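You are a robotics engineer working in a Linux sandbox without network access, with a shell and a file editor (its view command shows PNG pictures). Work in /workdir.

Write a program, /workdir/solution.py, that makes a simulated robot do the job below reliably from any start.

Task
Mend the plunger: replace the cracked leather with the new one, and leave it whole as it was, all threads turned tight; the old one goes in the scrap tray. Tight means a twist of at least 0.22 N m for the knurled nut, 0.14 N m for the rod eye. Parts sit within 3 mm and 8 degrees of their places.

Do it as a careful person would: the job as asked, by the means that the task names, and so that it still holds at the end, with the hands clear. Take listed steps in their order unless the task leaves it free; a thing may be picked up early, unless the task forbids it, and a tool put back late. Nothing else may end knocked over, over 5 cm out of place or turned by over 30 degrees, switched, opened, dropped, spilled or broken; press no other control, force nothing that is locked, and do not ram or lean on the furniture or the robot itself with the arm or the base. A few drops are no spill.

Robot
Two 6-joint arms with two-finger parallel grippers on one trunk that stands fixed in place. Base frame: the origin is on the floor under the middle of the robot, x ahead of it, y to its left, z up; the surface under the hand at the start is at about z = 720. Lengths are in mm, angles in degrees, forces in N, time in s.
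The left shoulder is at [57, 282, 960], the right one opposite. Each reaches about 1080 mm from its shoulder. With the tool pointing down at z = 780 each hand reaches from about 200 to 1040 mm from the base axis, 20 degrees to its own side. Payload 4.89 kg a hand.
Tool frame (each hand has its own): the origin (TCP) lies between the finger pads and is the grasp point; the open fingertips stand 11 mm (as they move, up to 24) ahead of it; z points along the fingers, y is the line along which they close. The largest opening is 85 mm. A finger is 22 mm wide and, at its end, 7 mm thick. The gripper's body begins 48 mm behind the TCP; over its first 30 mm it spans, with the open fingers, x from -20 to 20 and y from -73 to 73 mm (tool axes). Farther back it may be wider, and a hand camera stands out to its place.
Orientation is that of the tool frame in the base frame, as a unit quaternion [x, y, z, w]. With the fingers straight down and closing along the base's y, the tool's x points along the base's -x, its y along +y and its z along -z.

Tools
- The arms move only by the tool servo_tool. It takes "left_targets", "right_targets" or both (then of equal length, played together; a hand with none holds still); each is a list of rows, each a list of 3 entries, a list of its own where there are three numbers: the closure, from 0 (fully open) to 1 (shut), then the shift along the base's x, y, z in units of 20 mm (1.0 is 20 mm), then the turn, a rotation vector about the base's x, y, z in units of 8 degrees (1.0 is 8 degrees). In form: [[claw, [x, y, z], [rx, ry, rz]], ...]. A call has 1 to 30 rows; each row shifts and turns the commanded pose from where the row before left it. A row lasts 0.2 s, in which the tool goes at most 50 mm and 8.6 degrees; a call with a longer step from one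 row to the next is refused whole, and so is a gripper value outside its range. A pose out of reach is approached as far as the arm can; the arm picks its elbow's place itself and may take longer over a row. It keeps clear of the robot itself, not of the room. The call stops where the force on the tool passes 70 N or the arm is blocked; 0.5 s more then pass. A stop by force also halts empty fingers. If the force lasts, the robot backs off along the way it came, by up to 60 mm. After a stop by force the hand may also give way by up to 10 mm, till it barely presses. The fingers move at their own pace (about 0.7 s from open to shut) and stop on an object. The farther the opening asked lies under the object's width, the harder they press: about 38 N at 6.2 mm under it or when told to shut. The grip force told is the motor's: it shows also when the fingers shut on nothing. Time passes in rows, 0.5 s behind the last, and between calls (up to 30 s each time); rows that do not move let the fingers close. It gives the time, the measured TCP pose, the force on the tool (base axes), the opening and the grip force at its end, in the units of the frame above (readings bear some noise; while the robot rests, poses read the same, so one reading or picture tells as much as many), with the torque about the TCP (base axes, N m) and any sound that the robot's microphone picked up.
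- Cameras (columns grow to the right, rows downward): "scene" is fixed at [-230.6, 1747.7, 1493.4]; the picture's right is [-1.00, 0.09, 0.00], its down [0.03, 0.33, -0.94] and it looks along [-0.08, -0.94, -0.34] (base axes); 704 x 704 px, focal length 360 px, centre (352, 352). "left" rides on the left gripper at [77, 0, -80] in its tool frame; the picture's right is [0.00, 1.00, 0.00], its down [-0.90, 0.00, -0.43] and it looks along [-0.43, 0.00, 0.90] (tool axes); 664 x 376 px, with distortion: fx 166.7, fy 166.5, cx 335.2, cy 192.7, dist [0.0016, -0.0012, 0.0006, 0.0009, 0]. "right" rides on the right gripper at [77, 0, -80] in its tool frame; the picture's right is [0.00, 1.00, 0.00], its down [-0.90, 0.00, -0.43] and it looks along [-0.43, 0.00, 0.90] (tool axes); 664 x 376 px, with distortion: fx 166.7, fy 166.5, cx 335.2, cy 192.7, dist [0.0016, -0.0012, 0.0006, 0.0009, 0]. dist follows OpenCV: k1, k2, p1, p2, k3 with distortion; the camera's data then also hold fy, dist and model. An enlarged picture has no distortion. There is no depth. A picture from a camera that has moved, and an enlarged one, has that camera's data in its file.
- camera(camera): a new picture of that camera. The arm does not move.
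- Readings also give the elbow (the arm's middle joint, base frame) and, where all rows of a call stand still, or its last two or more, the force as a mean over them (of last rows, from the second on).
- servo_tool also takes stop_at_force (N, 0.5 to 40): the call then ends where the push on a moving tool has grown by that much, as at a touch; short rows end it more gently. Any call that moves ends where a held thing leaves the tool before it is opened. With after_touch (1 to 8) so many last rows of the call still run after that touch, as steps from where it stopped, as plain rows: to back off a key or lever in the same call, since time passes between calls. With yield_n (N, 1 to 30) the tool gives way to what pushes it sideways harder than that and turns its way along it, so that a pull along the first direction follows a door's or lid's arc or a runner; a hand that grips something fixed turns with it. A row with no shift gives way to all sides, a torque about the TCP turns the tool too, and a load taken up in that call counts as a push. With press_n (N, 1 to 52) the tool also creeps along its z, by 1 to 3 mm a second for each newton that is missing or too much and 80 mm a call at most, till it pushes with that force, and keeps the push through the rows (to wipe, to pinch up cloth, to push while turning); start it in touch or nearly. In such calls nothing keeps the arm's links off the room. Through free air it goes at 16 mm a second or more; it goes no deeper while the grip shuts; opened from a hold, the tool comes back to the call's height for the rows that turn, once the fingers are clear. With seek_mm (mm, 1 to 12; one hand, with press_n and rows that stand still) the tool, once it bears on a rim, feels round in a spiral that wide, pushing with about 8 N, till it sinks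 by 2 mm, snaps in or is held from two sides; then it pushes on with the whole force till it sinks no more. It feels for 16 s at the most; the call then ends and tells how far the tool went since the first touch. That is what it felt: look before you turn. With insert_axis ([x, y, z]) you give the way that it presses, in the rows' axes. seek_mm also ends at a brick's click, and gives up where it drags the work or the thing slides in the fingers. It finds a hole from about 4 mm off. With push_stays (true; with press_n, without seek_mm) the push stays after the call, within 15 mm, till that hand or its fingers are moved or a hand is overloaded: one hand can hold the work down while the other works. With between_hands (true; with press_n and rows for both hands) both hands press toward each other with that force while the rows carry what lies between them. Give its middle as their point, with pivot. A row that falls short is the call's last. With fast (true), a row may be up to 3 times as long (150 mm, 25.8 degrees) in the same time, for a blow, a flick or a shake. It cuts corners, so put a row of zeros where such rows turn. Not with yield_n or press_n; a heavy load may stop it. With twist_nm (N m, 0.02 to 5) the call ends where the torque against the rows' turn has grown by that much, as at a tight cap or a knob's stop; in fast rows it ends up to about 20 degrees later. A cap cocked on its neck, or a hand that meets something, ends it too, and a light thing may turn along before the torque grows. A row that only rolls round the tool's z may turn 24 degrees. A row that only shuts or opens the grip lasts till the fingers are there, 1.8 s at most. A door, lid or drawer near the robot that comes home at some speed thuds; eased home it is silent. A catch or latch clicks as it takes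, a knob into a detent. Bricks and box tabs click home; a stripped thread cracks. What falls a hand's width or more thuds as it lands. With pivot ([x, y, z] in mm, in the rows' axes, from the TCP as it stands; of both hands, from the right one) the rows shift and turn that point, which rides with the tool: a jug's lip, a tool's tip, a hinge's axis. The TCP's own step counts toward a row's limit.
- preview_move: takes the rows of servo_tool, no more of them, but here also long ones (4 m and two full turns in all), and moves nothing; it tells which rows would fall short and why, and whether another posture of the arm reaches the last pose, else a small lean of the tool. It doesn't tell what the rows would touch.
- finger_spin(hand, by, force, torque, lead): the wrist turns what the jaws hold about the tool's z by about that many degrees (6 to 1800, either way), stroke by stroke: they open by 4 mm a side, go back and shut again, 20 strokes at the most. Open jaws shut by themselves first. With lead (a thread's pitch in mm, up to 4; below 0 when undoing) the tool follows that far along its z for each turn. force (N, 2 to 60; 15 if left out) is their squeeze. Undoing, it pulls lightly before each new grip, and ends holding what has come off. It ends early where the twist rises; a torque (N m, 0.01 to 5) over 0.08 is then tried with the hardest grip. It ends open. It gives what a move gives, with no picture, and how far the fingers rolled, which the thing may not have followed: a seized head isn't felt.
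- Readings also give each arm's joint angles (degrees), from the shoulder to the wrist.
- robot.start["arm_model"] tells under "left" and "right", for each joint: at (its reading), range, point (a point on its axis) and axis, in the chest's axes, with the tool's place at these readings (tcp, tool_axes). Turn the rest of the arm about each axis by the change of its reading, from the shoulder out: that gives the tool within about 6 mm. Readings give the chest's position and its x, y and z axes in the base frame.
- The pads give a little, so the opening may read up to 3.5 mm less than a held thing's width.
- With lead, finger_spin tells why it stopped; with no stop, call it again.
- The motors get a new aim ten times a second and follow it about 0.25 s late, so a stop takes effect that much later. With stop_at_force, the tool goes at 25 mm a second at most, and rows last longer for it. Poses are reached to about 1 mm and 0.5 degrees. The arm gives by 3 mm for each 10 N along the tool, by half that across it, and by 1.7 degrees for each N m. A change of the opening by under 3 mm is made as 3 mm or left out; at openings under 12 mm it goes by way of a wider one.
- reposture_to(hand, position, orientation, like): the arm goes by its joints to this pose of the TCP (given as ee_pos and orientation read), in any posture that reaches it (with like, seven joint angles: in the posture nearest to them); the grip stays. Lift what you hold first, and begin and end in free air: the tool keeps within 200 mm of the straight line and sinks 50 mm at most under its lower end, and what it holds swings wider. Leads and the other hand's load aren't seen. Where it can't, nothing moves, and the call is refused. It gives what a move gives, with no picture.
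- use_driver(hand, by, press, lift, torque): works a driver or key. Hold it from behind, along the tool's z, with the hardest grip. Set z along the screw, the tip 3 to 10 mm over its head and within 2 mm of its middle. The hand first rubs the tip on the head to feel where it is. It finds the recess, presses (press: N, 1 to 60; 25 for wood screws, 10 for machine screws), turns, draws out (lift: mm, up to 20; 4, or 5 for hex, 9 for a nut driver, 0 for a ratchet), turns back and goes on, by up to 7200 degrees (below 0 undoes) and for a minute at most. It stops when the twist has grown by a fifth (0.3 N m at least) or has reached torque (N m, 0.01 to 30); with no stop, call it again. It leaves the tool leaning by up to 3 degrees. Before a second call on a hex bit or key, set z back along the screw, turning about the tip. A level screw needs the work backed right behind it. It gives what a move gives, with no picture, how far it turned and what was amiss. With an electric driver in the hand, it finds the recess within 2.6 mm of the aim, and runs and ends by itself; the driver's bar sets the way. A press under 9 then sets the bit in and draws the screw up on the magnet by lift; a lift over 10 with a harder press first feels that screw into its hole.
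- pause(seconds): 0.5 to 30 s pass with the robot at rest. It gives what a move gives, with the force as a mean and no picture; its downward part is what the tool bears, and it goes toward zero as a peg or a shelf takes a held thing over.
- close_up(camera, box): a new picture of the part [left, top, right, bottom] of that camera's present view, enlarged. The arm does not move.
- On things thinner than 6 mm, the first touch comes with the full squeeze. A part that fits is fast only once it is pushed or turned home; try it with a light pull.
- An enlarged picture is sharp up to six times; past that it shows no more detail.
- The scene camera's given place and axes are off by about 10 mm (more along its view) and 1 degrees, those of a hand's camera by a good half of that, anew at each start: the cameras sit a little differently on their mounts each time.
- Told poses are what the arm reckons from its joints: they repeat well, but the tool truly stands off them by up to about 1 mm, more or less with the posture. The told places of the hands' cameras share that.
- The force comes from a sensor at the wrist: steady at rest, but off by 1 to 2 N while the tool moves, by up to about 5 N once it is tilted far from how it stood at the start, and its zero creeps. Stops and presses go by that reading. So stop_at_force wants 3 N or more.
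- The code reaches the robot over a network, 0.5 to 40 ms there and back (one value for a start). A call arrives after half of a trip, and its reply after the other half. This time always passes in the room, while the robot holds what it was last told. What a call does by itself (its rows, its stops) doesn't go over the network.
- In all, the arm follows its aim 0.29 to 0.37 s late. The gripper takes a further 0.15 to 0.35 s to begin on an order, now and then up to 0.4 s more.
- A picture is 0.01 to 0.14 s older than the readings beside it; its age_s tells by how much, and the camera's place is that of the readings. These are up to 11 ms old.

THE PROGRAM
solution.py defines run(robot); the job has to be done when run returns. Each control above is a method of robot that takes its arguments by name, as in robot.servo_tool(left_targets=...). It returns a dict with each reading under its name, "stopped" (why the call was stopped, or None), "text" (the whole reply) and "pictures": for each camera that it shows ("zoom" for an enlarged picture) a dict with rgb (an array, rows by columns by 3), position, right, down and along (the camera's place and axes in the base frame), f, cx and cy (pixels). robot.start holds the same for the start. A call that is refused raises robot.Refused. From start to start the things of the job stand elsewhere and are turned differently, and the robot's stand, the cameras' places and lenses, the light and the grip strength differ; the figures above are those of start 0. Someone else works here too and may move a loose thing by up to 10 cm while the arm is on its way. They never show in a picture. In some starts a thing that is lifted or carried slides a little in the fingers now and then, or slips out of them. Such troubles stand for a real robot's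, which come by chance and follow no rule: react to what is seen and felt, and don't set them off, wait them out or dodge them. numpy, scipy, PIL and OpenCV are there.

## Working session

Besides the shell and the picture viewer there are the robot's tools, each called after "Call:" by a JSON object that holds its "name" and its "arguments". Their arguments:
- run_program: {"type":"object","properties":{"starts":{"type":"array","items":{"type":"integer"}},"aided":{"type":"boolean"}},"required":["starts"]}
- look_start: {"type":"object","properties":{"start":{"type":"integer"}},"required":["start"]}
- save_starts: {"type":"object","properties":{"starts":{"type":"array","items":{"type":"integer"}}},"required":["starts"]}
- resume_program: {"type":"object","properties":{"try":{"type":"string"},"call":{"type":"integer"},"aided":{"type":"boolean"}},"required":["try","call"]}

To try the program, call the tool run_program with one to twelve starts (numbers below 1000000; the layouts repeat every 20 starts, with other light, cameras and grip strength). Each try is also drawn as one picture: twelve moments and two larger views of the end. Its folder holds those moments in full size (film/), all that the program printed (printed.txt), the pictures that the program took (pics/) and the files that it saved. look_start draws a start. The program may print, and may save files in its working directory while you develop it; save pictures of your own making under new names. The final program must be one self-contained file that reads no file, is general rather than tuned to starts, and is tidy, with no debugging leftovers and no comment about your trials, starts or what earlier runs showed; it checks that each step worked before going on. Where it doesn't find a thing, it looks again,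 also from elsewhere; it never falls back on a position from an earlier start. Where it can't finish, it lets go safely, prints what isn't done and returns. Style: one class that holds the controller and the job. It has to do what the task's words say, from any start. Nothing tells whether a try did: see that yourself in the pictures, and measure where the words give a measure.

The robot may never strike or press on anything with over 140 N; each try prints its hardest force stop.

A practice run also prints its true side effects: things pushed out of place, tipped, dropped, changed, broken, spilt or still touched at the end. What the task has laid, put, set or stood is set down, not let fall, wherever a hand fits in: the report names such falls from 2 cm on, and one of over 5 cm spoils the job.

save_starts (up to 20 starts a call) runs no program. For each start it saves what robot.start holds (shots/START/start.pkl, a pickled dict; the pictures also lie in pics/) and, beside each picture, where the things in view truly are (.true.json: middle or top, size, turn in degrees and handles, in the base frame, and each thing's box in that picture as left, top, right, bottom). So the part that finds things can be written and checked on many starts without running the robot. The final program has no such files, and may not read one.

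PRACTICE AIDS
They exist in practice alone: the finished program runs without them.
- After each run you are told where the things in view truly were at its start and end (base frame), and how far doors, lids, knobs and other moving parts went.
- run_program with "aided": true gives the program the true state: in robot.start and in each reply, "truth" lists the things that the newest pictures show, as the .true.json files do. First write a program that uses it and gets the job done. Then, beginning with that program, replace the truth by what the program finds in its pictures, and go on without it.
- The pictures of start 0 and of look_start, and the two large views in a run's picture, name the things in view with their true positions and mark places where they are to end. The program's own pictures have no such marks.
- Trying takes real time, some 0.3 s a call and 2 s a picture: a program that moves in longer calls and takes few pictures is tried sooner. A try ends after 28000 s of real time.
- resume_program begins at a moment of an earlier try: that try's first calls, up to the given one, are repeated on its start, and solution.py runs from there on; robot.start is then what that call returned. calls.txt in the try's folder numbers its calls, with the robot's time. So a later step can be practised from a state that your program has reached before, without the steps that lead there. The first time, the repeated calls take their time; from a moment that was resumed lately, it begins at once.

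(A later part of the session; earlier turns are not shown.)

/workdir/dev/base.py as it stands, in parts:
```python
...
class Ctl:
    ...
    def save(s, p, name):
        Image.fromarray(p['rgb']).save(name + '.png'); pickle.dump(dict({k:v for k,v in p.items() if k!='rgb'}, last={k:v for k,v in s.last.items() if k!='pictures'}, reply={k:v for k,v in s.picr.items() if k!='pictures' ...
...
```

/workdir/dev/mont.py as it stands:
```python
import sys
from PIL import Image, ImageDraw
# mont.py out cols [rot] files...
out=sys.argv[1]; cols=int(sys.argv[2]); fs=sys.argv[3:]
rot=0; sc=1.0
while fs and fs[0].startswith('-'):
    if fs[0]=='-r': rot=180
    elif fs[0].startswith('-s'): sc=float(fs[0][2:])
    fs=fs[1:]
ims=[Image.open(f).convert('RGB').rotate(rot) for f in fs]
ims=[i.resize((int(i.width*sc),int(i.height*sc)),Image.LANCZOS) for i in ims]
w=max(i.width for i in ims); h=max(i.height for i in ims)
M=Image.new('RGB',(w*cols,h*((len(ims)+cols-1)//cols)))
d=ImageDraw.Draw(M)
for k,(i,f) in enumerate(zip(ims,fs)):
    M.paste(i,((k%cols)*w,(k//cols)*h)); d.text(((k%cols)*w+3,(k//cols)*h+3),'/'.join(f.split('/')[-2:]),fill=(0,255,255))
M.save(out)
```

Call:
{"name": "run_program", "arguments": {"starts": [2,3,7,10,14,18], "aided": true}}

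```text
start 2: the program crashed; ended at 16 s after 14 calls; force stops 0; side effects: none; picture: runs/008_start2/film.png
truly, at the start (base frame, mm): new leather middle [691.0, -343.0, 740.0], turned -72.0 degrees; follower ring middle [650.0, -120.0, 794.0], turned -90.0 degrees; valve disc middle [650.0, -120.0, 829.0], turned -90.0 degrees; valve weight middle [650.0, -120.0, 844.0], turned -90.0 degrees; knurled nut middle [650.0, -120.0, 816.0], turned -90.0 degrees; rod eye middle [650.0, -120.0, 887.0], turned -90.0 degrees; cracked leather middle [650.0, -120.0, 785.0], turned -90.0 degrees; scrap tin top [676.0, 200.0, 724.0], turned -107.0 degrees; pump leaflet middle [895.0, -419.0, 853.0], turned -93.0 degrees; leather board middle [691.0, -343.0, 725.0], turned -72.0 degrees; blackcurrant jam jar middle [811.0, -798.0, 969.0], turned -174.0 degrees; scrap tray middle [676.0, 200.0, 732.0], turned -107.0 degrees
truly, at the end (base frame, mm): new leather middle [691.0, -343.0, 740.0], turned -72.0 degrees; follower ring middle [650.0, -120.0, 794.0], turned -90.0 degrees; valve disc middle [650.0, -120.0, 829.0], turned -90.0 degrees; valve weight middle [650.0, -120.0, 844.0], turned -90.0 degrees; knurled nut middle [650.0, -120.0, 816.0], turned -90.0 degrees; rod eye middle [650.0, -120.0, 887.0], turned -90.0 degrees; cracked leather middle [650.0, -120.0, 785.0], turned -90.0 degrees; scrap tin top [676.0, 200.0, 724.0], turned -107.0 degrees; plunger stand middle [650.0, -120.0, 797.0], turned -90.0 degrees; leather board middle [691.0, -343.0, 725.0], turned -72.0 degrees; scrap tray middle [676.0, 200.0, 732.0], turned -107.0 degrees; pump leaflet middle [895.0, -419.0, 853.0], turned -93.0 degrees
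real 13:19:55
rest t 1.5 [429.7, 300.6, 1149.5] [-0.2 -0.1  0. ] e [-0.3  0.6 -0.5] [-0.2 -0.1  0. ] F [0.4, -0.3, 0.8] M [0.04, 0.06, 0.0] op 85.3 0.0 J6 -2.4 
top t 3.8 [650.0, -119.7, 1049.9] [0.  0.1 0. ] e [-0.   0.3 -0.1] [0.  0.1 0. ] F [0.0, -0.7, 0.1] M [0.09, 0.02, -0.02] op 85.3 0.1 J6 15.3 
view t 7.5 [650.1, -119.8, 964.9] [ 1.0e-01 -0.0e+00  1.1e+02] e [ 0.1  0.2 -0.1] [ 0.1  0.1 -0. ] F [-0.3, -0.1, 0.4] M [0.0, -0.05, 0.0] op 85.3 0.1 J6 -94.7 
view t 9.7 [625.7, -51.7, 935.3] [-28.7  20.2 107. ] e [ 0.5  0.2 -0.3] [-0.   0.  -0.1] F [1.3, -0.2, 1.5] M [0.08, 0.24, -0.12] op 85.3 0.1 J6 -76.3 
view t 15.6 [581.9, -119.7, 938.2] [ -0.1 -27.9   0.2] e [-0.   0.3  0.2] [-0.2  0.1  0.2] F [0.2, -1.2, -0.2] M [0.1, -0.01, 0.1] op 85.3 0.1 J6 18.5 
Traceback (most recent call last):
  File "solution.py", line 101, in run
    c.roll(h, az * sg - cur, per=8.5 if i == 2 else 23)
    ~~~~~~^^^^^^^^^^^^^^^^^^^^^^^^^^^^^^^^^^^^^^^^^^^^^
  File "solution.py", line 77, in roll
    return s.servo(h, rows, **kw)
           ~~~~~~~^^^^^^^^^^^^^^^
  File "solution.py", line 28, in servo
    s.last = s.r.servo_tool(**{h + '_targets': rows}, **kw)
             ~~~~~~~~~~~~~~^^^^^^^^^^^^^^^^^^^^^^^^^^^^^^^^
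Refused: row 1 steps farther than a row can; nothing moved

start 3: the program crashed; ended at 14 s after 14 calls; force stops 0; side effects: none; picture: runs/008_start3/film.png
truly, at the start (base frame, mm): new leather middle [712.0, 278.0, 740.0], turned 85.0 degrees; follower ring middle [750.0, 70.0, 794.0], turned 90.0 degrees; valve disc middle [750.0, 70.0, 829.0], turned 90.0 degrees; valve weight middle [750.0, 70.0, 844.0], turned 90.0 degrees; knurled nut middle [750.0, 70.0, 816.0], turned 90.0 degrees; rod eye middle [750.0, 70.0, 887.0], turned 90.0 degrees; cracked leather middle [750.0, 70.0, 785.0], turned 90.0 degrees; scrap tin top [658.0, -307.0, 724.0], turned 70.0 degrees; pump leaflet middle [503.0, 374.0, 853.0], turned 89.0 degrees; scrap tray middle [658.0, -307.0, 732.0], turned 70.0 degrees; leather board middle [712.0, 278.0, 725.0], turned 85.0 degrees
truly, at the end (base frame, mm): new leather middle [712.0, 278.0, 740.0], turned 85.0 degrees; follower ring middle [750.0, 70.0, 794.0], turned 90.0 degrees; valve disc middle [750.0, 70.0, 829.0], turned 90.0 degrees; valve weight middle [750.0, 70.0, 844.0], turned 90.0 degrees; knurled nut middle [750.0, 70.0, 816.0], turned 90.0 degrees; rod eye middle [750.0, 70.0, 887.0], turned 90.0 degrees; cracked leather middle [750.0, 70.0, 785.0], turned 90.0 degrees; scrap tin top [658.0, -307.0, 724.0], turned 70.0 degrees; plunger stand middle [750.0, 70.0, 797.0], turned 90.0 degrees; leather board middle [712.0, 278.0, 725.0], turned 85.0 degrees; pump leaflet middle [503.0, 374.0, 853.0], turned 89.0 degrees; scrap tray middle [658.0, -307.0, 732.0], turned 70.0 degrees; blackcurrant jam jar middle [409.0, 745.0, 969.0], turned 18.0 degrees; yellow plum jam jar middle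 [317.0, 754.0, 969.0], turned -4.0 degrees
real 13:19:54
rest t 1.5 [430.0, 360.1, 1149.7] [-0.2 -0.2  0. ] e [ 0.   0.1 -0.3] [-0.2 -0.2  0. ] F [0.3, 0.0, 0.2] M [0.01, 0.04, -0.02] op 85.3 0.0 J6 -11.9 
top t 3.7 [750.1, 70.1, 1049.4] [ 0.   0.  -0.1] e [ 0.1  0.1 -0.6] [-0.  -0.  -0.1] F [-0.6, -0.1, 0.2] M [0.0, -0.09, 0.01] op 85.3 0.1 J6 26.3 
view t 7.5 [750.4, 70.4, 964.6] [-1.0e-01  1.0e-01  1.1e+02] e [ 0.4  0.4 -0.4] [-0.2 -0.  -0. ] F [-0.5, 0.4, 0.5] M [-0.07, -0.09, 0.0] op 85.3 0.0 J6 -83.7 
view t 9.7 [729.9, 122.7, 941.0] [-22.7  15.7 108.3] e [  4.7 -15.4   5.4] [6.1 2.1 0.1] F [-0.1, -0.1, -0.7] M [-0.04, -0.05, 0.01] op 85.3 0.1 J6 -72.4 
   >> right hand out of reach, approached as far as the arm can: row 4 (row 4: joint 3 at its end (1 is at the shoulder); short by 17.0 mm and 7.0 degrees)
view t 13.3 [686.2, 53.3, 943.8] [-71.9 -23.6  83.4] e [  4.3 -16.7   5.8] [-88.9  -4.6  62.8] F [0.7, 0.7, -2.7] M [-0.16, -0.31, -0.18] op 85.3 0.1 J6 -79.5 
Traceback (most recent call last):
  File "solution.py", line 101, in run
    c.roll(h, az * sg - cur, per=8.5 if i == 2 else 23)
    ~~~~~~^^^^^^^^^^^^^^^^^^^^^^^^^^^^^^^^^^^^^^^^^^^^^
  File "solution.py", line 77, in roll
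    return s.servo(h, rows, **kw)
           ~~~~~~~^^^^^^^^^^^^^^^
  File "solution.py", line 28, in servo
    s.last = s.r.servo_tool(**{h + '_targets': rows}, **kw)
             ~~~~~~~~~~~~~~^^^^^^^^^^^^^^^^^^^^^^^^^^^^^^^^
Refused: row 1 steps farther than a row can; nothing moved

start 7: the program crashed; ended at 16 s after 14 calls; force stops 0; side effects: none; picture: runs/008_start7/film.png
truly, at the start (base frame, mm): new leather middle [745.0, -365.0, 740.0], turned -66.0 degrees; follower ring middle [700.0, -170.0, 794.0], turned -90.0 degrees; valve disc middle [700.0, -170.0, 829.0], turned -90.0 degrees; valve weight middle [700.0, -170.0, 844.0], turned -90.0 degrees; knurled nut middle [700.0, -170.0, 816.0], turned -90.0 degrees; rod eye middle [700.0, -170.0, 887.0], turned -90.0 degrees; cracked leather middle [700.0, -170.0, 785.0], turned -90.0 degrees; scrap tin top [752.0, 163.0, 724.0], turned -118.0 degrees
truly, at the end (base frame, mm): new leather middle [745.0, -365.0, 740.0], turned -66.0 degrees; follower ring middle [700.0, -170.0, 794.0], turned -90.0 degrees; valve disc middle [700.0, -170.0, 829.0], turned -90.0 degrees; valve weight middle [700.0, -170.0, 844.0], turned -90.0 degrees; knurled nut middle [700.0, -170.0, 816.0], turned -90.0 degrees; rod eye middle [700.0, -170.0, 887.0], turned -90.0 degrees; cracked leather middle [700.0, -170.0, 785.0], turned -90.0 degrees; scrap tin top [752.0, 163.0, 724.0], turned -118.0 degrees; plunger stand middle [700.0, -170.0, 797.0], turned -90.0 degrees; leather board middle [745.0, -365.0, 725.0], turned -66.0 degrees; scrap tray middle [752.0, 163.0, 732.0], turned -118.0 degrees
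real 13:19:22
rest t 1.7 [430.0, 300.3, 1150.1] [-0.5 -0.1  0.1] e [0.  0.3 0.1] [-0.5 -0.1  0.1] F [-0.5, 0.3, 0.5] M [-0.04, -0.08, 0.02] op 85.3 0.1 J6 -2.4 
top t 3.9 [699.6, -169.3, 1049.5] [0. 0. 0.] e [-0.4  0.7 -0.5] [-0. -0.  0.] F [-0.1, -0.3, 0.3] M [0.04, -0.03, 0.0] op 85.3 0.1 J6 10.1 
view t 7.3 [699.4, -169.8, 964.6] [ 1.000e-01 -0.000e+00  1.101e+02] e [-0.6  0.2 -0.4] [0.1 0.1 0.1] F [-0.1, 0.2, -0.1] M [-0.03, -0.02, 0.0] op 85.3 0.0 J6 -100.0 
view t 9.4 [674.5, -102.2, 934.9] [-28.8  19.9 107. ] e [-0.7 -0.3 -0.7] [ 0.1 -0.2 -0.1] F [0.6, -0.2, -0.5] M [0.0, 0.08, -0.03] op 85.3 0.0 J6 -82.7 
view t 15.3 [631.3, -170.2, 937.8] [ -0.1 -27.9   0. ] e [-0.6 -0.2 -0.2] [-0.1  0.1 -0. ] F [2.5, 0.4, -1.2] M [-0.06, 0.19, 0.01] op 85.3 0.0 J6 12.2 
Traceback (most recent call last):
  File "solution.py", line 101, in run
    c.roll(h, az * sg - cur, per=8.5 if i == 2 else 23)
    ~~~~~~^^^^^^^^^^^^^^^^^^^^^^^^^^^^^^^^^^^^^^^^^^^^^
  File "solution.py", line 77, in roll
    return s.servo(h, rows, **kw)
           ~~~~~~~^^^^^^^^^^^^^^^
  File "solution.py", line 28, in servo
    s.last = s.r.servo_tool(**{h + '_targets': rows}, **kw)
             ~~~~~~~~~~~~~~^^^^^^^^^^^^^^^^^^^^^^^^^^^^^^^^
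Refused: row 1 steps farther than a row can; nothing moved

start 10: the program crashed; ended at 15 s after 14 calls; force stops 0; side effects: none; picture: runs/008_start10/film.png
truly, at the start (base frame, mm): new leather middle [705.0, -249.0, 740.0], turned -74.0 degrees; follower ring middle [650.0, -70.0, 794.0], turned -90.0 degrees; valve disc middle [650.0, -70.0, 829.0], turned -90.0 degrees; valve weight middle [650.0, -70.0, 844.0], turned -90.0 degrees; knurled nut middle [650.0, -70.0, 816.0], turned -90.0 degrees; rod eye middle [650.0, -70.0, 887.0], turned -90.0 degrees; cracked leather middle [650.0, -70.0, 785.0], turned -90.0 degrees; scrap tin top [747.0, 249.0, 724.0], turned -119.0 degrees; leather board middle [705.0, -249.0, 725.0], turned -74.0 degrees; plunger stand middle [650.0, -70.0, 797.0], turned -90.0 degrees
truly, at the end (base frame, mm): new leather middle [705.0, -249.0, 740.0], turned -74.0 degrees; follower ring middle [650.0, -70.0, 794.0], turned -90.0 degrees; valve disc middle [650.0, -70.0, 829.0], turned -90.0 degrees; valve weight middle [650.0, -70.0, 844.0], turned -90.0 degrees; knurled nut middle [650.0, -70.0, 816.0], turned -90.0 degrees; rod eye middle [650.0, -70.0, 887.0], turned -90.0 degrees; cracked leather middle [650.0, -70.0, 785.0], turned -90.0 degrees; scrap tin top [747.0, 249.0, 724.0], turned -119.0 degrees; plunger stand middle [650.0, -70.0, 797.0], turned -90.0 degrees; leather board middle [705.0, -249.0, 725.0], turned -74.0 degrees; butter board middle [575.0, -5.0, 541.0], turned -90.0 degrees; scrap tray middle [747.0, 249.0, 732.0], turned -119.0 degrees
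real 13:19:22
rest t 1.3 [429.5, 300.0, 1149.2] [-0.2 -0.2  0.1] e [-0.5  0.  -0.8] [-0.2 -0.2  0.1] F [0.2, 0.3, -0.4] M [-0.03, 0.01, 0.0] op 85.0 0.0 J6 -2.3 
top t 3.3 [649.4, -70.4, 1049.3] [0.  0.1 0. ] e [-0.6 -0.4 -0.7] [0.  0.1 0. ] F [-0.2, 0.1, 0.5] M [-0.02, -0.03, -0.02] op 85.0 0.0 J6 19.4 
view t 6.8 [650.0, -70.6, 964.8] [3.000e-01 1.000e-01 1.101e+02] e [ 0.  -0.6 -0.2] [0.  0.3 0.1] F [0.7, 0.7, 0.0] M [-0.1, 0.11, 0.0] op 85.0 0.2 J6 -90.7 
view t 9.0 [624.8, -2.7, 935.6] [-28.7  20.2 106.9] e [-0.4 -0.8  0. ] [-0.  -0.  -0.2] F [1.2, 0.8, 0.8] M [-0.05, 0.16, -0.08] op 85.0 0.1 J6 -72.5 
view t 14.9 [581.9, -69.7, 938.4] [  0.1 -27.9  -0.1] e [-0.   0.3  0.4] [ 0.1  0.1 -0.1] F [0.2, 2.2, -0.2] M [-0.29, 0.04, -0.13] op 85.0 0.1 J6 23.5 
Traceback (most recent call last):
  File "solution.py", line 101, in run
    c.roll(h, az * sg - cur, per=8.5 if i == 2 else 23)
    ~~~~~~^^^^^^^^^^^^^^^^^^^^^^^^^^^^^^^^^^^^^^^^^^^^^
  File "solution.py", line 77, in roll
    return s.servo(h, rows, **kw)
           ~~~~~~~^^^^^^^^^^^^^^^
  File "solution.py", line 28, in servo
    s.last = s.r.servo_tool(**{h + '_targets': rows}, **kw)
             ~~~~~~~~~~~~~~^^^^^^^^^^^^^^^^^^^^^^^^^^^^^^^^
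Refused: row 1 steps farther than a row can; nothing moved

start 14: the program crashed; ended at 14 s after 14 calls; force stops 0; side effects: none; picture: runs/008_start14/film.png
truly, at the start (base frame, mm): new leather middle [665.0, 286.0, 740.0], turned 81.0 degrees; follower ring middle [750.0, 70.0, 794.0], turned 90.0 degrees; valve disc middle [750.0, 70.0, 829.0], turned 90.0 degrees; valve weight middle [750.0, 70.0, 844.0], turned 90.0 degrees; knurled nut middle [750.0, 70.0, 816.0], turned 90.0 degrees; rod eye middle [750.0, 70.0, 887.0], turned 90.0 degrees; cracked leather middle [750.0, 70.0, 785.0], turned 90.0 degrees; scrap tin top [670.0, -252.0, 724.0], turned 68.0 degrees; pump leaflet middle [490.0, 390.0, 853.0], turned 90.0 degrees; scrap tray middle [670.0, -252.0, 732.0], turned 68.0 degrees; leather board middle [665.0, 286.0, 725.0], turned 81.0 degrees
truly, at the end (base frame, mm): new leather middle [665.0, 286.0, 740.0], turned 81.0 degrees; follower ring middle [750.0, 70.0, 794.0], turned 90.0 degrees; valve disc middle [750.0, 70.0, 829.0], turned 90.0 degrees; valve weight middle [750.0, 70.0, 844.0], turned 90.0 degrees; knurled nut middle [750.0, 70.0, 816.0], turned 90.0 degrees; rod eye middle [750.0, 70.0, 887.0], turned 90.0 degrees; cracked leather middle [750.0, 70.0, 785.0], turned 90.0 degrees; scrap tin top [670.0, -252.0, 724.0], turned 68.0 degrees; plunger stand middle [750.0, 70.0, 797.0], turned 90.0 degrees; leather board middle [665.0, 286.0, 725.0], turned 81.0 degrees; pump leaflet middle [490.0, 390.0, 853.0], turned 90.0 degrees; scrap tray middle [670.0, -252.0, 732.0], turned 68.0 degrees; blackcurrant jam jar middle [409.0, 745.0, 969.0], turned 18.0 degrees; yellow plum jam jar middle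 [317.0, 754.0, 969.0], turned -4.0 degrees
real 13:19:22
rest t 1.6 [429.7, 360.0, 1150.2] [-0.2 -0.1  0. ] e [-0.3  0.   0.2] [-0.2 -0.1  0. ] F [0.4, 0.6, 0.9] M [-0.06, 0.05, 0.0] op 85.1 0.0 J6 -11.9 
top t 4.1 [750.2, 70.6, 1050.5] [ 0.   0.  -0.1] e [0.2 0.6 0.5] [ 0.  -0.  -0.1] F [0.4, 0.9, -0.1] M [-0.13, 0.03, 0.0] op 85.1 0.1 J6 26.4 
view t 7.7 [750.1, 70.2, 965.0] [3.000e-01 1.000e-01 1.098e+02] e [0.1 0.2 0. ] [ 0.   0.3 -0.2] F [0.7, 0.0, 0.7] M [0.03, 0.09, 0.03] op 85.1 0.1 J6 -83.5 
view t 9.8 [729.7, 122.8, 941.9] [-22.7  15.6 108.2] e [  4.5 -15.3   6.3] [6.1 2.1 0. ] F [1.0, 0.0, 0.3] M [0.01, 0.15, -0.04] op 85.1 0.1 J6 -72.3 
   >> right hand out of reach, approached as far as the arm can: row 4 (row 4: joint 3 at its end (1 is at the shoulder); short by 17.0 mm and 7.0 degrees)
view t 13.6 [685.6, 53.3, 944.1] [-71.8 -23.9  83. ] e [  3.7 -16.7   6.1] [-88.8  -4.9  62.5] F [1.4, -0.3, 0.2] M [0.0, 0.13, 0.02] op 85.1 0.1 J6 -79.3 
Traceback (most recent call last):
  File "solution.py", line 101, in run
    c.roll(h, az * sg - cur, per=8.5 if i == 2 else 23)
    ~~~~~~^^^^^^^^^^^^^^^^^^^^^^^^^^^^^^^^^^^^^^^^^^^^^
  File "solution.py", line 77, in roll
    return s.servo(h, rows, **kw)
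           ~~~~~~~^^^^^^^^^^^^^^^
  File "solution.py", line 28, in servo
    s.last = s.r.servo_tool(**{h + '_targets': rows}, **kw)
             ~~~~~~~~~~~~~~^^^^^^^^^^^^^^^^^^^^^^^^^^^^^^^^
Refused: row 1 steps farther than a row can; nothing moved

start 18: the program crashed; ended at 14 s after 14 calls; force stops 0; side effects: none; picture: runs/008_start18/film.png
truly, at the start (base frame, mm): new leather middle [722.0, -160.0, 740.0], turned -100.0 degrees; follower ring middle [700.0, 30.0, 794.0], turned -90.0 degrees; valve disc middle [700.0, 30.0, 829.0], turned -90.0 degrees; valve weight middle [700.0, 30.0, 844.0], turned -90.0 degrees; knurled nut middle [700.0, 30.0, 816.0], turned -90.0 degrees; rod eye middle [700.0, 30.0, 887.0], turned -90.0 degrees; cracked leather middle [700.0, 30.0, 785.0], turned -90.0 degrees; scrap tin top [749.0, 363.0, 724.0], turned -100.0 degrees; scrap tray middle [749.0, 363.0, 732.0], turned -100.0 degrees
truly, at the end (base frame, mm): new leather middle [722.0, -160.0, 740.0], turned -100.0 degrees; follower ring middle [700.0, 30.0, 794.0], turned -90.0 degrees; valve disc middle [700.0, 30.0, 829.0], turned -90.0 degrees; valve weight middle [700.0, 30.0, 844.0], turned -90.0 degrees; knurled nut middle [700.0, 30.0, 816.0], turned -90.0 degrees; rod eye middle [700.0, 30.0, 887.0], turned -90.0 degrees; cracked leather middle [700.0, 30.0, 785.0], turned -90.0 degrees; scrap tin top [749.0, 363.0, 724.0], turned -100.0 degrees; plunger stand middle [700.0, 30.0, 797.0], turned -90.0 degrees; leather board middle [722.0, -160.0, 725.0], turned -100.0 degrees; scrap tray middle [749.0, 363.0, 732.0], turned -100.0 degrees; pump leaflet middle [945.0, -271.0, 853.0], turned -94.0 degrees
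real 13:19:22
rest t 1.6 [430.0, 320.1, 1149.6] [ 0.  -0.2  0. ] e [-0.   0.1 -0.4] [ 0.  -0.2  0. ] F [-0.1, -0.3, 0.0] M [0.05, -0.01, 0.01] op 85.1 0.1 J6 -5.4 
top t 3.7 [699.4, 30.4, 1049.7] [-0.1  0.1  0.1] e [-0.6  0.4 -0.3] [-0.1  0.1  0.1] F [-0.7, 0.0, 0.3] M [0.01, -0.12, 0.0] op 85.1 0.2 J6 25.2 
view t 7.3 [700.2, 30.3, 965.6] [1.0e-01 1.0e-01 1.1e+02] e [0.2 0.3 0.6] [-0.   0.2 -0. ] F [-0.4, -0.2, 0.4] M [0.03, -0.08, 0.01] op 85.1 0.1 J6 -84.6 
view t 9.4 [675.2, 97.9, 936.3] [-28.8  20.  107.1] e [-0.  -0.2  0.7] [-0.  -0.1  0. ] F [-0.5, -1.1, -0.5] M [0.12, -0.07, 0.08] op 85.1 0.0 J6 -68.6 
view t 13.8 [630.3, 28.2, 937.7] [-59.4 -23.2  61.8] e [-1.6 -1.8 -0.3] [-71.9  -0.6  45.2] F [0.2, -0.5, -1.4] M [-0.02, -0.1, 0.04] op 85.1 0.1 J6 -35.8 
Traceback (most recent call last):
  File "solution.py", line 101, in run
    c.roll(h, az * sg - cur, per=8.5 if i == 2 else 23)
    ~~~~~~^^^^^^^^^^^^^^^^^^^^^^^^^^^^^^^^^^^^^^^^^^^^^
  File "solution.py", line 77, in roll
    return s.servo(h, rows, **kw)
           ~~~~~~~^^^^^^^^^^^^^^^
  File "solution.py", line 28, in servo
    s.last = s.r.servo_tool(**{h + '_targets': rows}, **kw)
             ~~~~~~~~~~~~~~^^^^^^^^^^^^^^^^^^^^^^^^^^^^^^^^
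Refused: row 1 steps farther than a row can; nothing moved
```

```bash
cd /workdir; grep -H real runs/*/printed.txt; ls -ld --time-style=full-iso runs/*
```

```text
runs/008_start10/printed.txt:real 13:19:22
runs/008_start14/printed.txt:real 13:19:22
runs/008_start18/printed.txt:real 13:19:22
runs/008_start2/printed.txt:real 13:19:55
runs/008_start3/printed.txt:real 13:19:54
runs/008_start7/printed.txt:real 13:19:22
drwxr-xr-x 4 agent agent 4096 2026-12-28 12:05:19.553132029 +0000 runs/002_start0
drwxr-xr-x 4 agent agent 4096 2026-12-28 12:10:09.169119022 +0000 runs/003_start0
drwxr-xr-x 4 agent agent 4096 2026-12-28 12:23:21.033083461 +0000 runs/004_start0
drwxr-xr-x 4 agent agent 4096 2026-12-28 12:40:10.277038136 +0000 runs/005_start0
drwxr-xr-x 4 agent agent 4096 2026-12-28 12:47:54.213017302 +0000 runs/006_start0
drwxr-xr-x 4 agent agent 4096 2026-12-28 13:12:38.732950634 +0000 runs/007_start1
drwxr-xr-x 4 agent agent 4096 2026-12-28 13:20:06.152930540 +0000 runs/008_start10
drwxr-xr-x 4 agent agent 4096 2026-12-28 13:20:03.888930642 +0000 runs/008_start14
drwxr-xr-x 4 agent agent 4096 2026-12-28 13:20:04.144930631 +0000 runs/008_start18
drwxr-xr-x 4 agent agent 4096 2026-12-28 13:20:37.292929142 +0000 runs/008_start2
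drwxr-xr-x 4 agent agent 4096 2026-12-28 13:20:32.116929374 +0000 runs/008_start3
drwxr-xr-x 4 agent agent 4096 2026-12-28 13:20:06.712930515 +0000 runs/008_start7
```

```bash
cd /workdir; R=runs/008_start2; python3 -c "
import pickle
d=pickle.load(open('$R/right_c1.pkl','rb')); print({k:v for k,v in d.items() if k not in('last','reply')}); print(d['reply'].keys()); print(d['reply']['text'][:300])"; python3 dev/mont.py pics/m.png 2 $R/right_c0.png $R/right_c1.png $R/right_c2.png $R/right_c3.png runs/008_start7/right_c3.png runs/008_start14/right_w1.png
```

```text
{'position': array([ 677.2, -191.8, 1045. ]), 'right': array([-0.9403, -0.3403,  0.0043]), 'down': array([-0.3049,  0.8482,  0.4331]), 'along': array([-0.151 ,  0.406 , -0.9013]), 'f': 564.4, 'cx': 334.5, 'cy': 270.4, 'age_s': 0.05}
dict_keys(['stopped', 'text', '3.39 times; it has an f, cx and cy of its own', 'truth'])
3.39 times; it has an f, cx and cy of its own
```

View /workdir/pics/m.png

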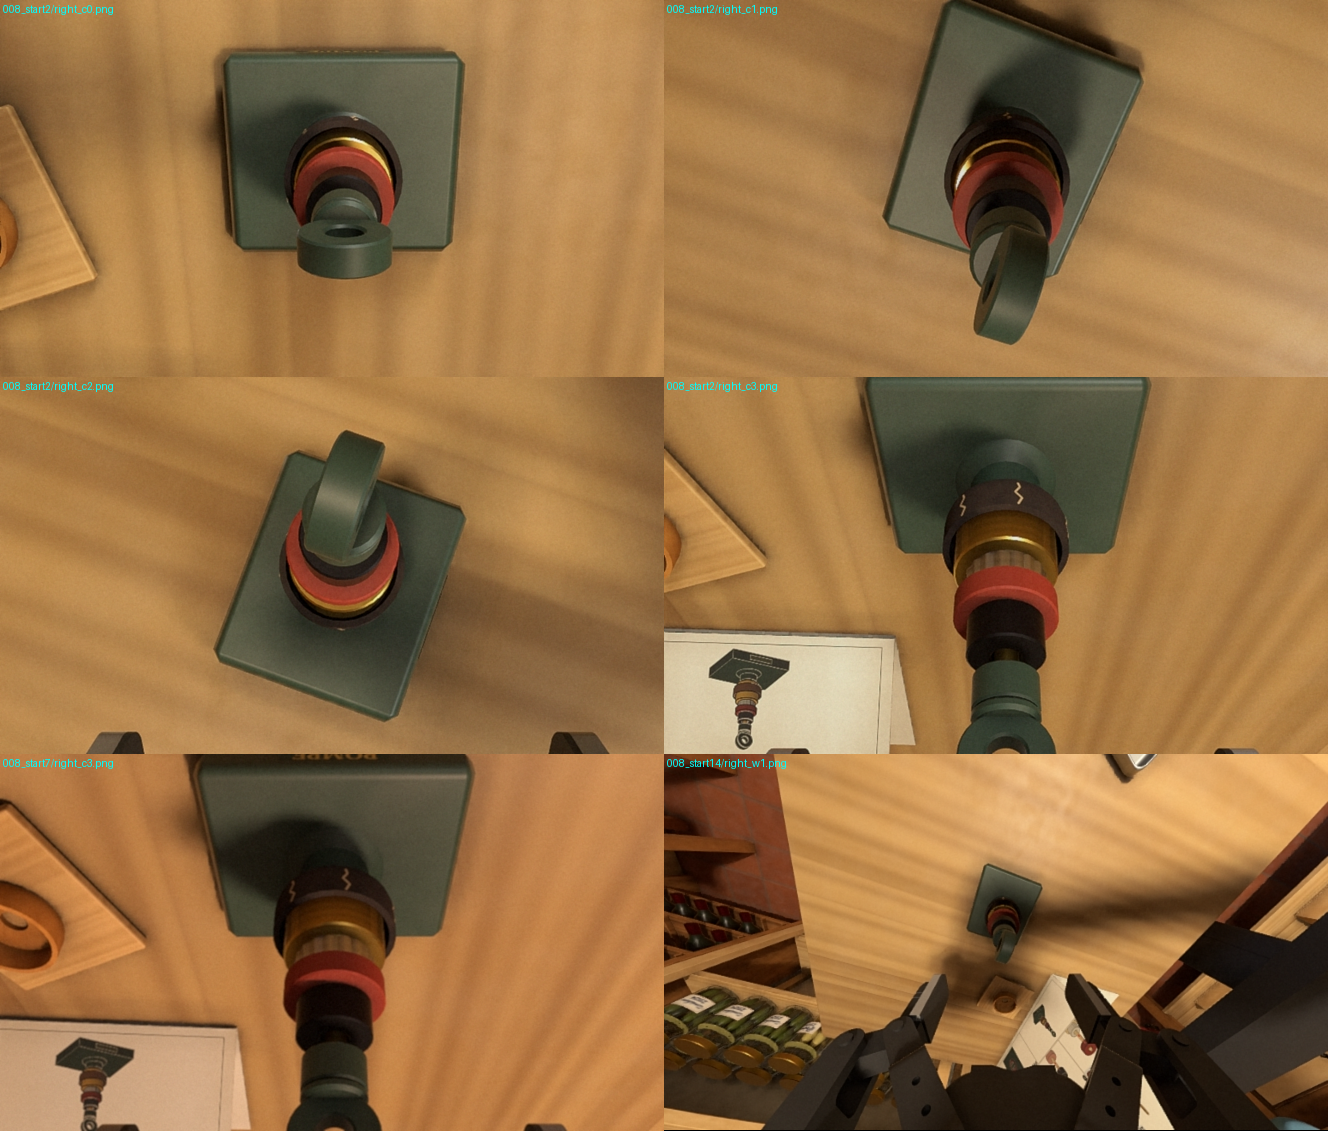

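```bash
cd /workdir; cat > dev/vis.py <<'EOF'
from types import SimpleNamespace

import cv2
import numpy as np
from scipy.spatial.transform import Rotation

UP = np.array([0.0, 0.0, 1.0])


def turn(axis, degrees):
    """Rotation matrix about a unit axis."""
    return Rotation.from_rotvec(np.multiply(axis, degrees), degrees=True).as_matrix()


def unit(v):
    return v / (np.linalg.norm(v, axis=-1, keepdims=True) + 1e-9)


# ---------------------------------------------------------------- shapes

def lathe(outline, axes=np.eye(3), origin=(0, 0, 0)):
    """A turned piece, from its closed outline of (radius, height), listed anticlockwise."""
    outline = np.array(outline, float)
    low = outline[:, 1].min() - 1
    cells = np.round((outline - [0, low]) * 4).astype(np.int32)
    section = cv2.fillPoly(np.zeros(cells.max(0)[::-1] + 5, np.uint8), [cells], 1)
    section = cv2.erode(section, np.ones((3, 3), np.uint8)) > 0
    points, tangents = [], []
    for r, z in outline[outline[:, 0] > 1]:
        a = np.linspace(0, 2 * np.pi, int(16 + 1.6 * r), endpoint=False) + z
        points.append(np.c_[r * np.cos(a), r * np.sin(a), np.full_like(a, z)])
        tangents.append(np.c_[-np.sin(a), np.cos(a), np.zeros_like(a)])
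    flanks = np.array([[*(p + t * (q - p)), (q[0] - p[0]) / (q[1] - p[1])]
                       for p, q in zip(outline, outline[1:]) if q[1] - p[1] > 3
                       for t in np.linspace(0, 1, int((q[1] - p[1]) / 2) + 2)[1:-1]])

    def edges(eye):
        eye = (eye - origin) @ axes
        r, z, slope = flanks.T
        reach = (r + slope * (eye[2] - z)) / max(np.hypot(*eye[:2]), 1e-6)
        r, z, slope, reach = (np.tile(v[np.abs(reach) < 1], 2) for v in (r, z, slope, reach))
        a = np.arctan2(eye[1], eye[0]) + np.arccos(reach) * np.repeat([1, -1], len(r) // 2)
        sides = np.c_[r * np.cos(a), r * np.sin(a), z]
        along = unit(np.c_[slope * np.cos(a), slope * np.sin(a), np.ones_like(a)])
        return (np.vstack(points + [sides]) @ axes.T + origin,
                np.vstack(tangents + [along]) @ axes.T)

    def inside(p):
        p = (p - origin) @ axes
        column = np.minimum(np.hypot(p[..., 0], p[..., 1]) * 4 + 0.5, section.shape[1] - 1)
        row = np.clip((p[..., 2] - low) * 4 + 0.5, 0, section.shape[0] - 1)
        return section[row.astype(int), column.astype(int)]

    return SimpleNamespace(edges=edges, inside=inside)


def tube(outer, inner, low, high, bevel=1.0, **frame):
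    return lathe([(inner, low), (outer - bevel, low), (outer, low + bevel),
                  (outer, high - bevel), (outer - bevel, high), (inner, high)], **frame)


def block(length, width, height, bevel=0.0):
    """A plate that stands on z = 0, with its length along x."""
    half = np.array([length / 2, width / 2])
    points, tangents = [], []
    for k in (0, 1):
        run = np.arange(-half[k] + 8, half[k] - 7, 4.0)
        for inset, z in {(0, 0), (0, height - bevel), (bevel, height)}:
            for side in (-1, 1):
                line = np.full((len(run), 3), float(z))
                line[:, k], line[:, 1 - k] = run, side * (half[1 - k] - inset)
                points.append(line)
                tangents.append(np.tile(np.eye(3)[k], (len(run), 1)))
    points, tangents = np.vstack(points), np.vstack(tangents)

    def inside(p):
        spare = (half - np.abs(p[..., :2])).min(-1)
        return (spare > 0.3) & (p[..., 2] < height - 0.3) & (spare + height - p[..., 2] > bevel + 0.4)

    return SimpleNamespace(edges=lambda eye: (points, tangents), inside=inside)


def body(pieces, place, axes=np.eye(3)):
    return SimpleNamespace(pieces=pieces, place=np.array(place, float), axes=np.array(axes))


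def inside(thing, points):
    local = (points - thing.place) @ thing.axes
    return np.any([piece.inside(local) for piece in thing.pieces], axis=0)


def edges(thing, eye):
    """Points on a body's rims and outlines as seen from eye, and the edges' directions."""
    found = [piece.edges((eye - thing.place) @ thing.axes) for piece in thing.pieces]
    points, tangents = (np.vstack(v) @ thing.axes.T for v in zip(*found))
    return points + thing.place, tangents


# ---------------------------------------------------------------- pictures

def make_view(picture, mount=np.zeros(6), screens=()):
    rgb = picture["rgb"].astype(np.float32)
    axes = np.column_stack([picture["right"], picture["down"], picture["along"]])
    return SimpleNamespace(
        rgb=rgb, log=cv2.GaussianBlur(np.log(rgb + 12), (0, 0), 0.8), mount=mount, screens=list(screens),
        told_axes=Rotation.from_matrix(axes).as_matrix(), told_eye=np.array(picture["position"], float),
        lens=np.array([[picture["f"], 0, picture["cx"]],
                       [0, picture.get("fy", picture["f"]), picture["cy"]], [0, 0, 1.0]]))


def camera_pose(view):
    return (view.told_eye + view.told_axes @ view.mount[:3],
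            view.told_axes @ Rotation.from_rotvec(view.mount[3:]).as_matrix())


def project(view, points):
    eye, axes = camera_pose(view)
    seen = (points - eye) @ axes @ view.lens.T
    return seen[..., :2] / np.maximum(seen[..., 2:], 1e-3)


def sample(image, pixels):
    pixels = pixels.astype(np.float32)
    return cv2.remap(image, pixels[..., 0], pixels[..., 1], cv2.INTER_LINEAR, borderMode=cv2.BORDER_REPLICATE)


def in_sight(view, points, things):
    eye, _ = camera_pose(view)
    rays = points[:, None] + unit(eye - points)[:, None] * np.geomspace(0.8, 130, 36)[:, None]
    near = np.linalg.norm(rays - points[:, None], axis=-1) < np.linalg.norm(eye - points, axis=-1)[:, None] - 15
    pixels = project(view, points)
    free = np.all((pixels > 3) & (pixels < np.array(view.rgb.shape[1::-1]) - 4), axis=1)
    for thing in list(things) + view.screens:
        free &= ~(inside(thing, rays) & near).any(1)
    return free


def visible_edges(view, thing, others=()):
    points, tangents = edges(thing, camera_pose(view)[0])
    free = in_sight(view, points, [thing, *others])
    points, tangents = points[free], tangents[free]
    pixels = project(view, points)
    normals = unit(project(view, points + 0.1 * tangents) - pixels)[:, ::-1] * [1, -1]
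    return points, pixels, normals


def pixels_per_mm(view, place):
    eye, axes = camera_pose(view)
    return view.lens[0, 0] / max((place - eye) @ axes[:, 2], 20)


def edge_field(view, shrink):
    """Per pixel of the shrunk picture: the edge's doubled direction, of length 0 (none) to 1."""
    small = cv2.resize(view.log, None, fx=shrink, fy=shrink, interpolation=cv2.INTER_AREA)
    small = cv2.GaussianBlur(small, (0, 0), 0.7)
    gx, gy = (cv2.Sobel(small, cv2.CV_32F, *d, scale=1 / 8) for d in ((1, 0), (0, 1)))
    strength = (gx * gx + gy * gy).sum(2) + 0.07 ** 2
    return np.dstack([(gx * gx - gy * gy).sum(2), 2 * (gx * gy).sum(2)]) / strength[..., None]


def best_shift(view, thing, pixels, normals, reach):
    """The shift in pixels, of up to reach mm, at which the outline lies best on edges."""
    scale = pixels_per_mm(view, thing.place)
    shrink = min(1.0, 1.0 / scale)
    span = np.arange(-np.ceil(reach * scale * shrink), np.ceil(reach * scale * shrink) + 1)
    shifts = np.stack(np.meshgrid(span, span), -1).reshape(-1, 2)
    field = sample(edge_field(view, shrink), (pixels + 0.5) * shrink - 0.5 + shifts[:, None])
    doubled = np.c_[normals[:, 0] ** 2 - normals[:, 1] ** 2, 2 * normals[:, 0] * normals[:, 1]]
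    return shifts[np.argmax((field * doubled).sum((1, 2)))] / shrink


def nearest_edges(view, pixels, normals, reach):
    """For each point, how far along its normal the likeliest edge lies, and how clear it is."""
    steps = np.linspace(-1.5 * reach - 2, 1.5 * reach + 2, 41)
    pitch = steps[1] - steps[0]
    line = pixels[:, None] + normals[:, None] * steps[:, None]
    aside = normals[:, None, ::-1] * [1.5, -1.5]
    profile = sum(sample(view.log, line + k * aside) for k in (-1, 0, 1)) / 3
    rise = np.linalg.norm(profile[:, 2:] - profile[:, :-2], axis=2) / (2 * pitch)
    left, mid, right = rise[:, :-2], rise[:, 1:-1], rise[:, 2:]
    offset = steps[2:-2] + pitch * 0.5 * (left - right) / np.minimum(left - 2 * mid + right, -1e-9)
    clear = np.where((mid > left) & (mid >= right), mid ** 2 / (mid ** 2 + 0.04 ** 2), 0)
    best = np.argmax(np.sqrt(clear * mid) * np.exp(-0.5 * (steps[2:-2] / reach) ** 2), axis=1)
    rows = np.arange(len(best))
    clear = clear[rows, best]
    return np.where(clear > 0, offset[rows, best], 0), clear


def fit(views, thing, freedom, reach, others=(), mount_freedom=np.zeros(6)):
    """Move a body till its edges lie on those of the pictures; give the share that do.

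    freedom: columns of (shift, turn) that the body may make, each as long as is likely.
    mount_freedom: the same for the camera on its mount, which is then corrected in place.
    """
    basis = np.zeros((12, freedom.shape[1] + 6))
    basis[:6, :-6], basis[6:, -6:] = freedom, np.diag(mount_freedom)
    moved = np.zeros(basis.shape[1])
    for step, radius in enumerate((2.0, 2.0, 1.5, 1.0, 0.7, 0.5, 0.4, 0.4)):
        rows, misses, weights, hits = [], [], [], []
        for view in views:
            points, pixels, normals = visible_edges(view, thing, others)
            if len(points) < 12:
                continue
            scale = pixels_per_mm(view, thing.place)
            shift = best_shift(view, thing, pixels, normals, reach) if step == 0 and reach else np.zeros(2)
            offset, clear = nearest_edges(view, pixels + shift, normals, max(radius * scale, 1.2))
            eye, axes = camera_pose(view)
            seen = (points - eye) @ axes
            slope = np.c_[normals, -(normals * seen[:, :2]).sum(1) / seen[:, 2]] * view.lens[0, 0] / seen[:, 2:]
            pull = slope @ axes.T
            rows.append(np.c_[pull, np.cross(points - thing.place, pull), -slope, np.cross(slope, seen)] / scale)
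            misses.append((offset + normals @ shift) / scale)
            weights.append(clear)
            hits.append(clear * np.exp(-0.5 * (offset / max(0.4 * scale, 1.0)) ** 2))
        if not rows:
            return 0.0
        rows, misses, clear = np.vstack(rows) @ basis, np.concatenate(misses), np.concatenate(weights)
        weights = clear
        for _ in range(5):
            change = np.linalg.solve(rows.T @ (rows * weights[:, None]) + np.eye(len(moved)),
                                     rows.T @ (misses * weights) - moved)
            weights = clear / (1 + ((misses - rows @ change) / (0.5 * radius)) ** 2)
        moved += change
        change = basis @ change
        thing.place = thing.place + change[:3]
        thing.axes = Rotation.from_rotvec(change[3:6]).as_matrix() @ thing.axes
        views[0].mount += change[6:]
    return float(np.concatenate(hits).mean())
EOF
cat > dev/shapes.py <<'EOF'
from vis import *
RING = dict(axes=turn([0, 1, 0], 90), origin=np.array([0, 0, 34.0]))
def cup(z=0): return lathe([(7.5, z), (26.5, z), (28.5, z+2.5), (29, z+20), (25.5, z+20), (25, z+4), (7.5, z+4)])
def eye(z=0): return [tube(13, 5, z, z+20), tube(17, 7.5, -6, 6, axes=RING['axes'], origin=RING['origin'] + [0, 0, z])]
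STAND = [block(110, 130, 24, 3), lathe([(0, 49), (21, 49), (22, 50), (22, 54), (21, 55), (6, 55), (6, 89), (7, 89), (7, 101), (5, 103), (5, 151.5), (2.5, 154), (0, 154)])]
WHOLE = STAND + [cup(55), tube(23, 8, 59, 89), tube(17, 7, 89, 103), tube(22, 6.5, 103, 115), tube(16, 6.5, 115, 133)] + eye(142)
EOF
cat > dev/util.py <<'EOF'
import pickle, numpy as np, cv2, json
from PIL import Image
from vis import *
def load(f):
    if f.endswith('.json'):
        d = json.load(open(f)); d['rgb'] = np.array(Image.open(f[:-5] + '.png').convert('RGB')); return d
    d = pickle.load(open(f + '.pkl', 'rb')); d['rgb'] = np.array(Image.open(f + '.png').convert('RGB')); return d
def overlay(view, things, k=1.0, col=(0, 255, 255), others=()):
    im = cv2.resize(view.rgb.astype(np.uint8), None, fx=k, fy=k, interpolation=cv2.INTER_CUBIC)
    for t in things:
        _, px, _ = visible_edges(view, t, [o for o in things if o is not t] + list(others))
        for u in px: cv2.circle(im, tuple(np.round(((u + .5) * k - .5) * 8).astype(int)), 6, col, -1, cv2.LINE_AA, 3)
    return im
def sheet(ims, cols, out='pics/m.png'):
    h = max(i.shape[0] for i in ims); w = max(i.shape[1] for i in ims)
    M = np.zeros((h * ((len(ims) + cols - 1) // cols), w * cols, 3), np.uint8)
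    for k, i in enumerate(ims): M[(k // cols) * h:(k // cols) * h + i.shape[0], (k % cols) * w:(k % cols) * w + i.shape[1]] = i
    Image.fromarray(M).save(out)
EOF
cat > dev/t1.py <<'EOF'
from util import *; from shapes import *; import time
TRUE = {2:(650,-120),3:(750,70),7:(700,-170),10:(650,-70),14:(750,70),18:(700,30)}
for s, xy in TRUE.items():
    m = np.zeros(6)
    V = [make_view(load(f'runs/008_start{s}/right_c{i}'), m) for i in range(4)]
    b = body(WHOLE, [xy[0]+4, xy[1]-4, 720])
    t=time.time()
    for reach in (20, 3):
        sc = fit(V, b, np.diag([20,20,10,0,0,.1]), reach, mount_freedom=[6,6,6,.012,.012,.012])
    print(s, round(sc,2), np.round(b.place-[*xy,720],2), np.round(Rotation.from_matrix(b.axes).as_rotvec(degrees=True),2), np.round(m[:3],1), np.round(np.degrees(m[3:]),2), round(time.time()-t,1))
    if s==10: sheet([overlay(v,[b],1.0) for v in V],2)
EOF
PYTHONPATH=dev python3 dev/t1.py
```

```text
Traceback (most recent call last):
  File "/workdir/dev/t1.py", line 1, in <module>
    from util import *; from shapes import *; import time
    ^^^^^^^^^^^^^^^^^^
  File "/workdir/dev/util.py", line 1, in <module>
    import pickle, numpy as np, cv2, json
ModuleNotFoundError: No module named 'cv2'
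```

View /workdir/pics/m.png

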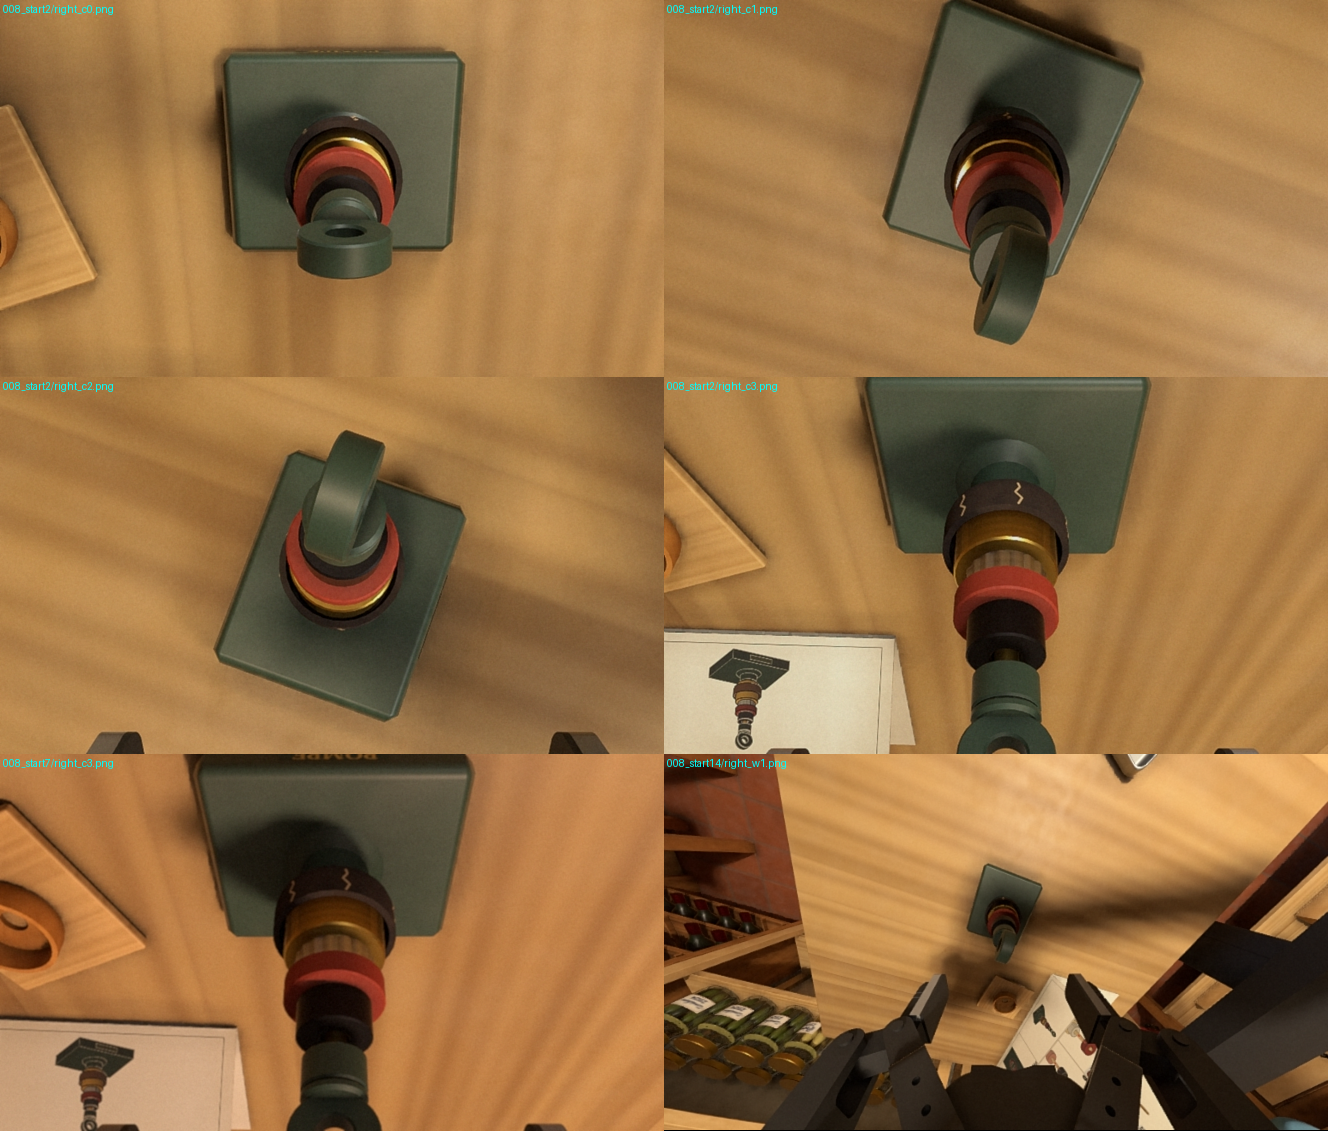

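```bash
cd /workdir; python3 dev/t1.py
```

```text
2 0.74 [-0.04  0.27 -0.47] [ 0.    0.   -0.02] [-1.4 -1.4 -1. ] [-0.64 -0.49  0.09] 3.0
3 0.73 [-0.38 -0.16  0.25] [0.   0.   0.12] [-0.9  1.6  9.3] [-0.42  0.27 -0.25] 2.5
7 0.72 [ 0.85 -0.4  -0.04] [0.   0.   0.21] [ 0.4 -1.1 -7.4] [-0.31 -0.12 -0.09] 4.2
10 0.76 [0.23 0.5  0.09] [ 0.    0.   -0.04] [ 2.2 -4.6  7.5] [-0.26 -0.25  0.5 ] 2.9
14 0.72 [-0.29 -1.2  -0.52] [ 0.    0.   -0.09] [-4.3  1.3 -4.5] [-1.08 -0.31  0.17] 4.0
18 0.66 [-0.46 -0.07 -1.33] [0.   0.   0.04] [1.3 1.1 3.3] [-0.34 -0.72 -0.11] 4.1
```

```bash
cd /workdir; cat > dev/t2.py <<'EOF'
from util import *; from shapes import *; import time
m = np.zeros(6)
V = [make_view(load(f), m) for f in ['runs/002_start0/a_pl_zoom','runs/002_start0/a_pl_zoom2','runs/002_start0/a_pl_zoom3','runs/003_start0/b0z']]
b = body(WHOLE, [650,-20,720])
for reach in (20, 3):
    sc = fit(V, b, np.diag([.05,.05,.05,0,0,.01]), reach, mount_freedom=[6,6,6,.012,.012,.012])
print(round(sc,2), np.round(b.place,2), np.round(m[:3],1), np.round(np.degrees(m[3:]),2))
a=overlay(V[1],[b],2.5)[::-1,::-1][:, 450:1200]; c=overlay(V[2],[b],2.5)[::-1,::-1][:,450:1200]
sheet([a,c],2)
EOF
python3 dev/t2.py
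```

```text
0.75 [649.96 -20.   719.99] [ 2.3 -4.4 -3.6] [-0.66 -0.31  0.73]
```

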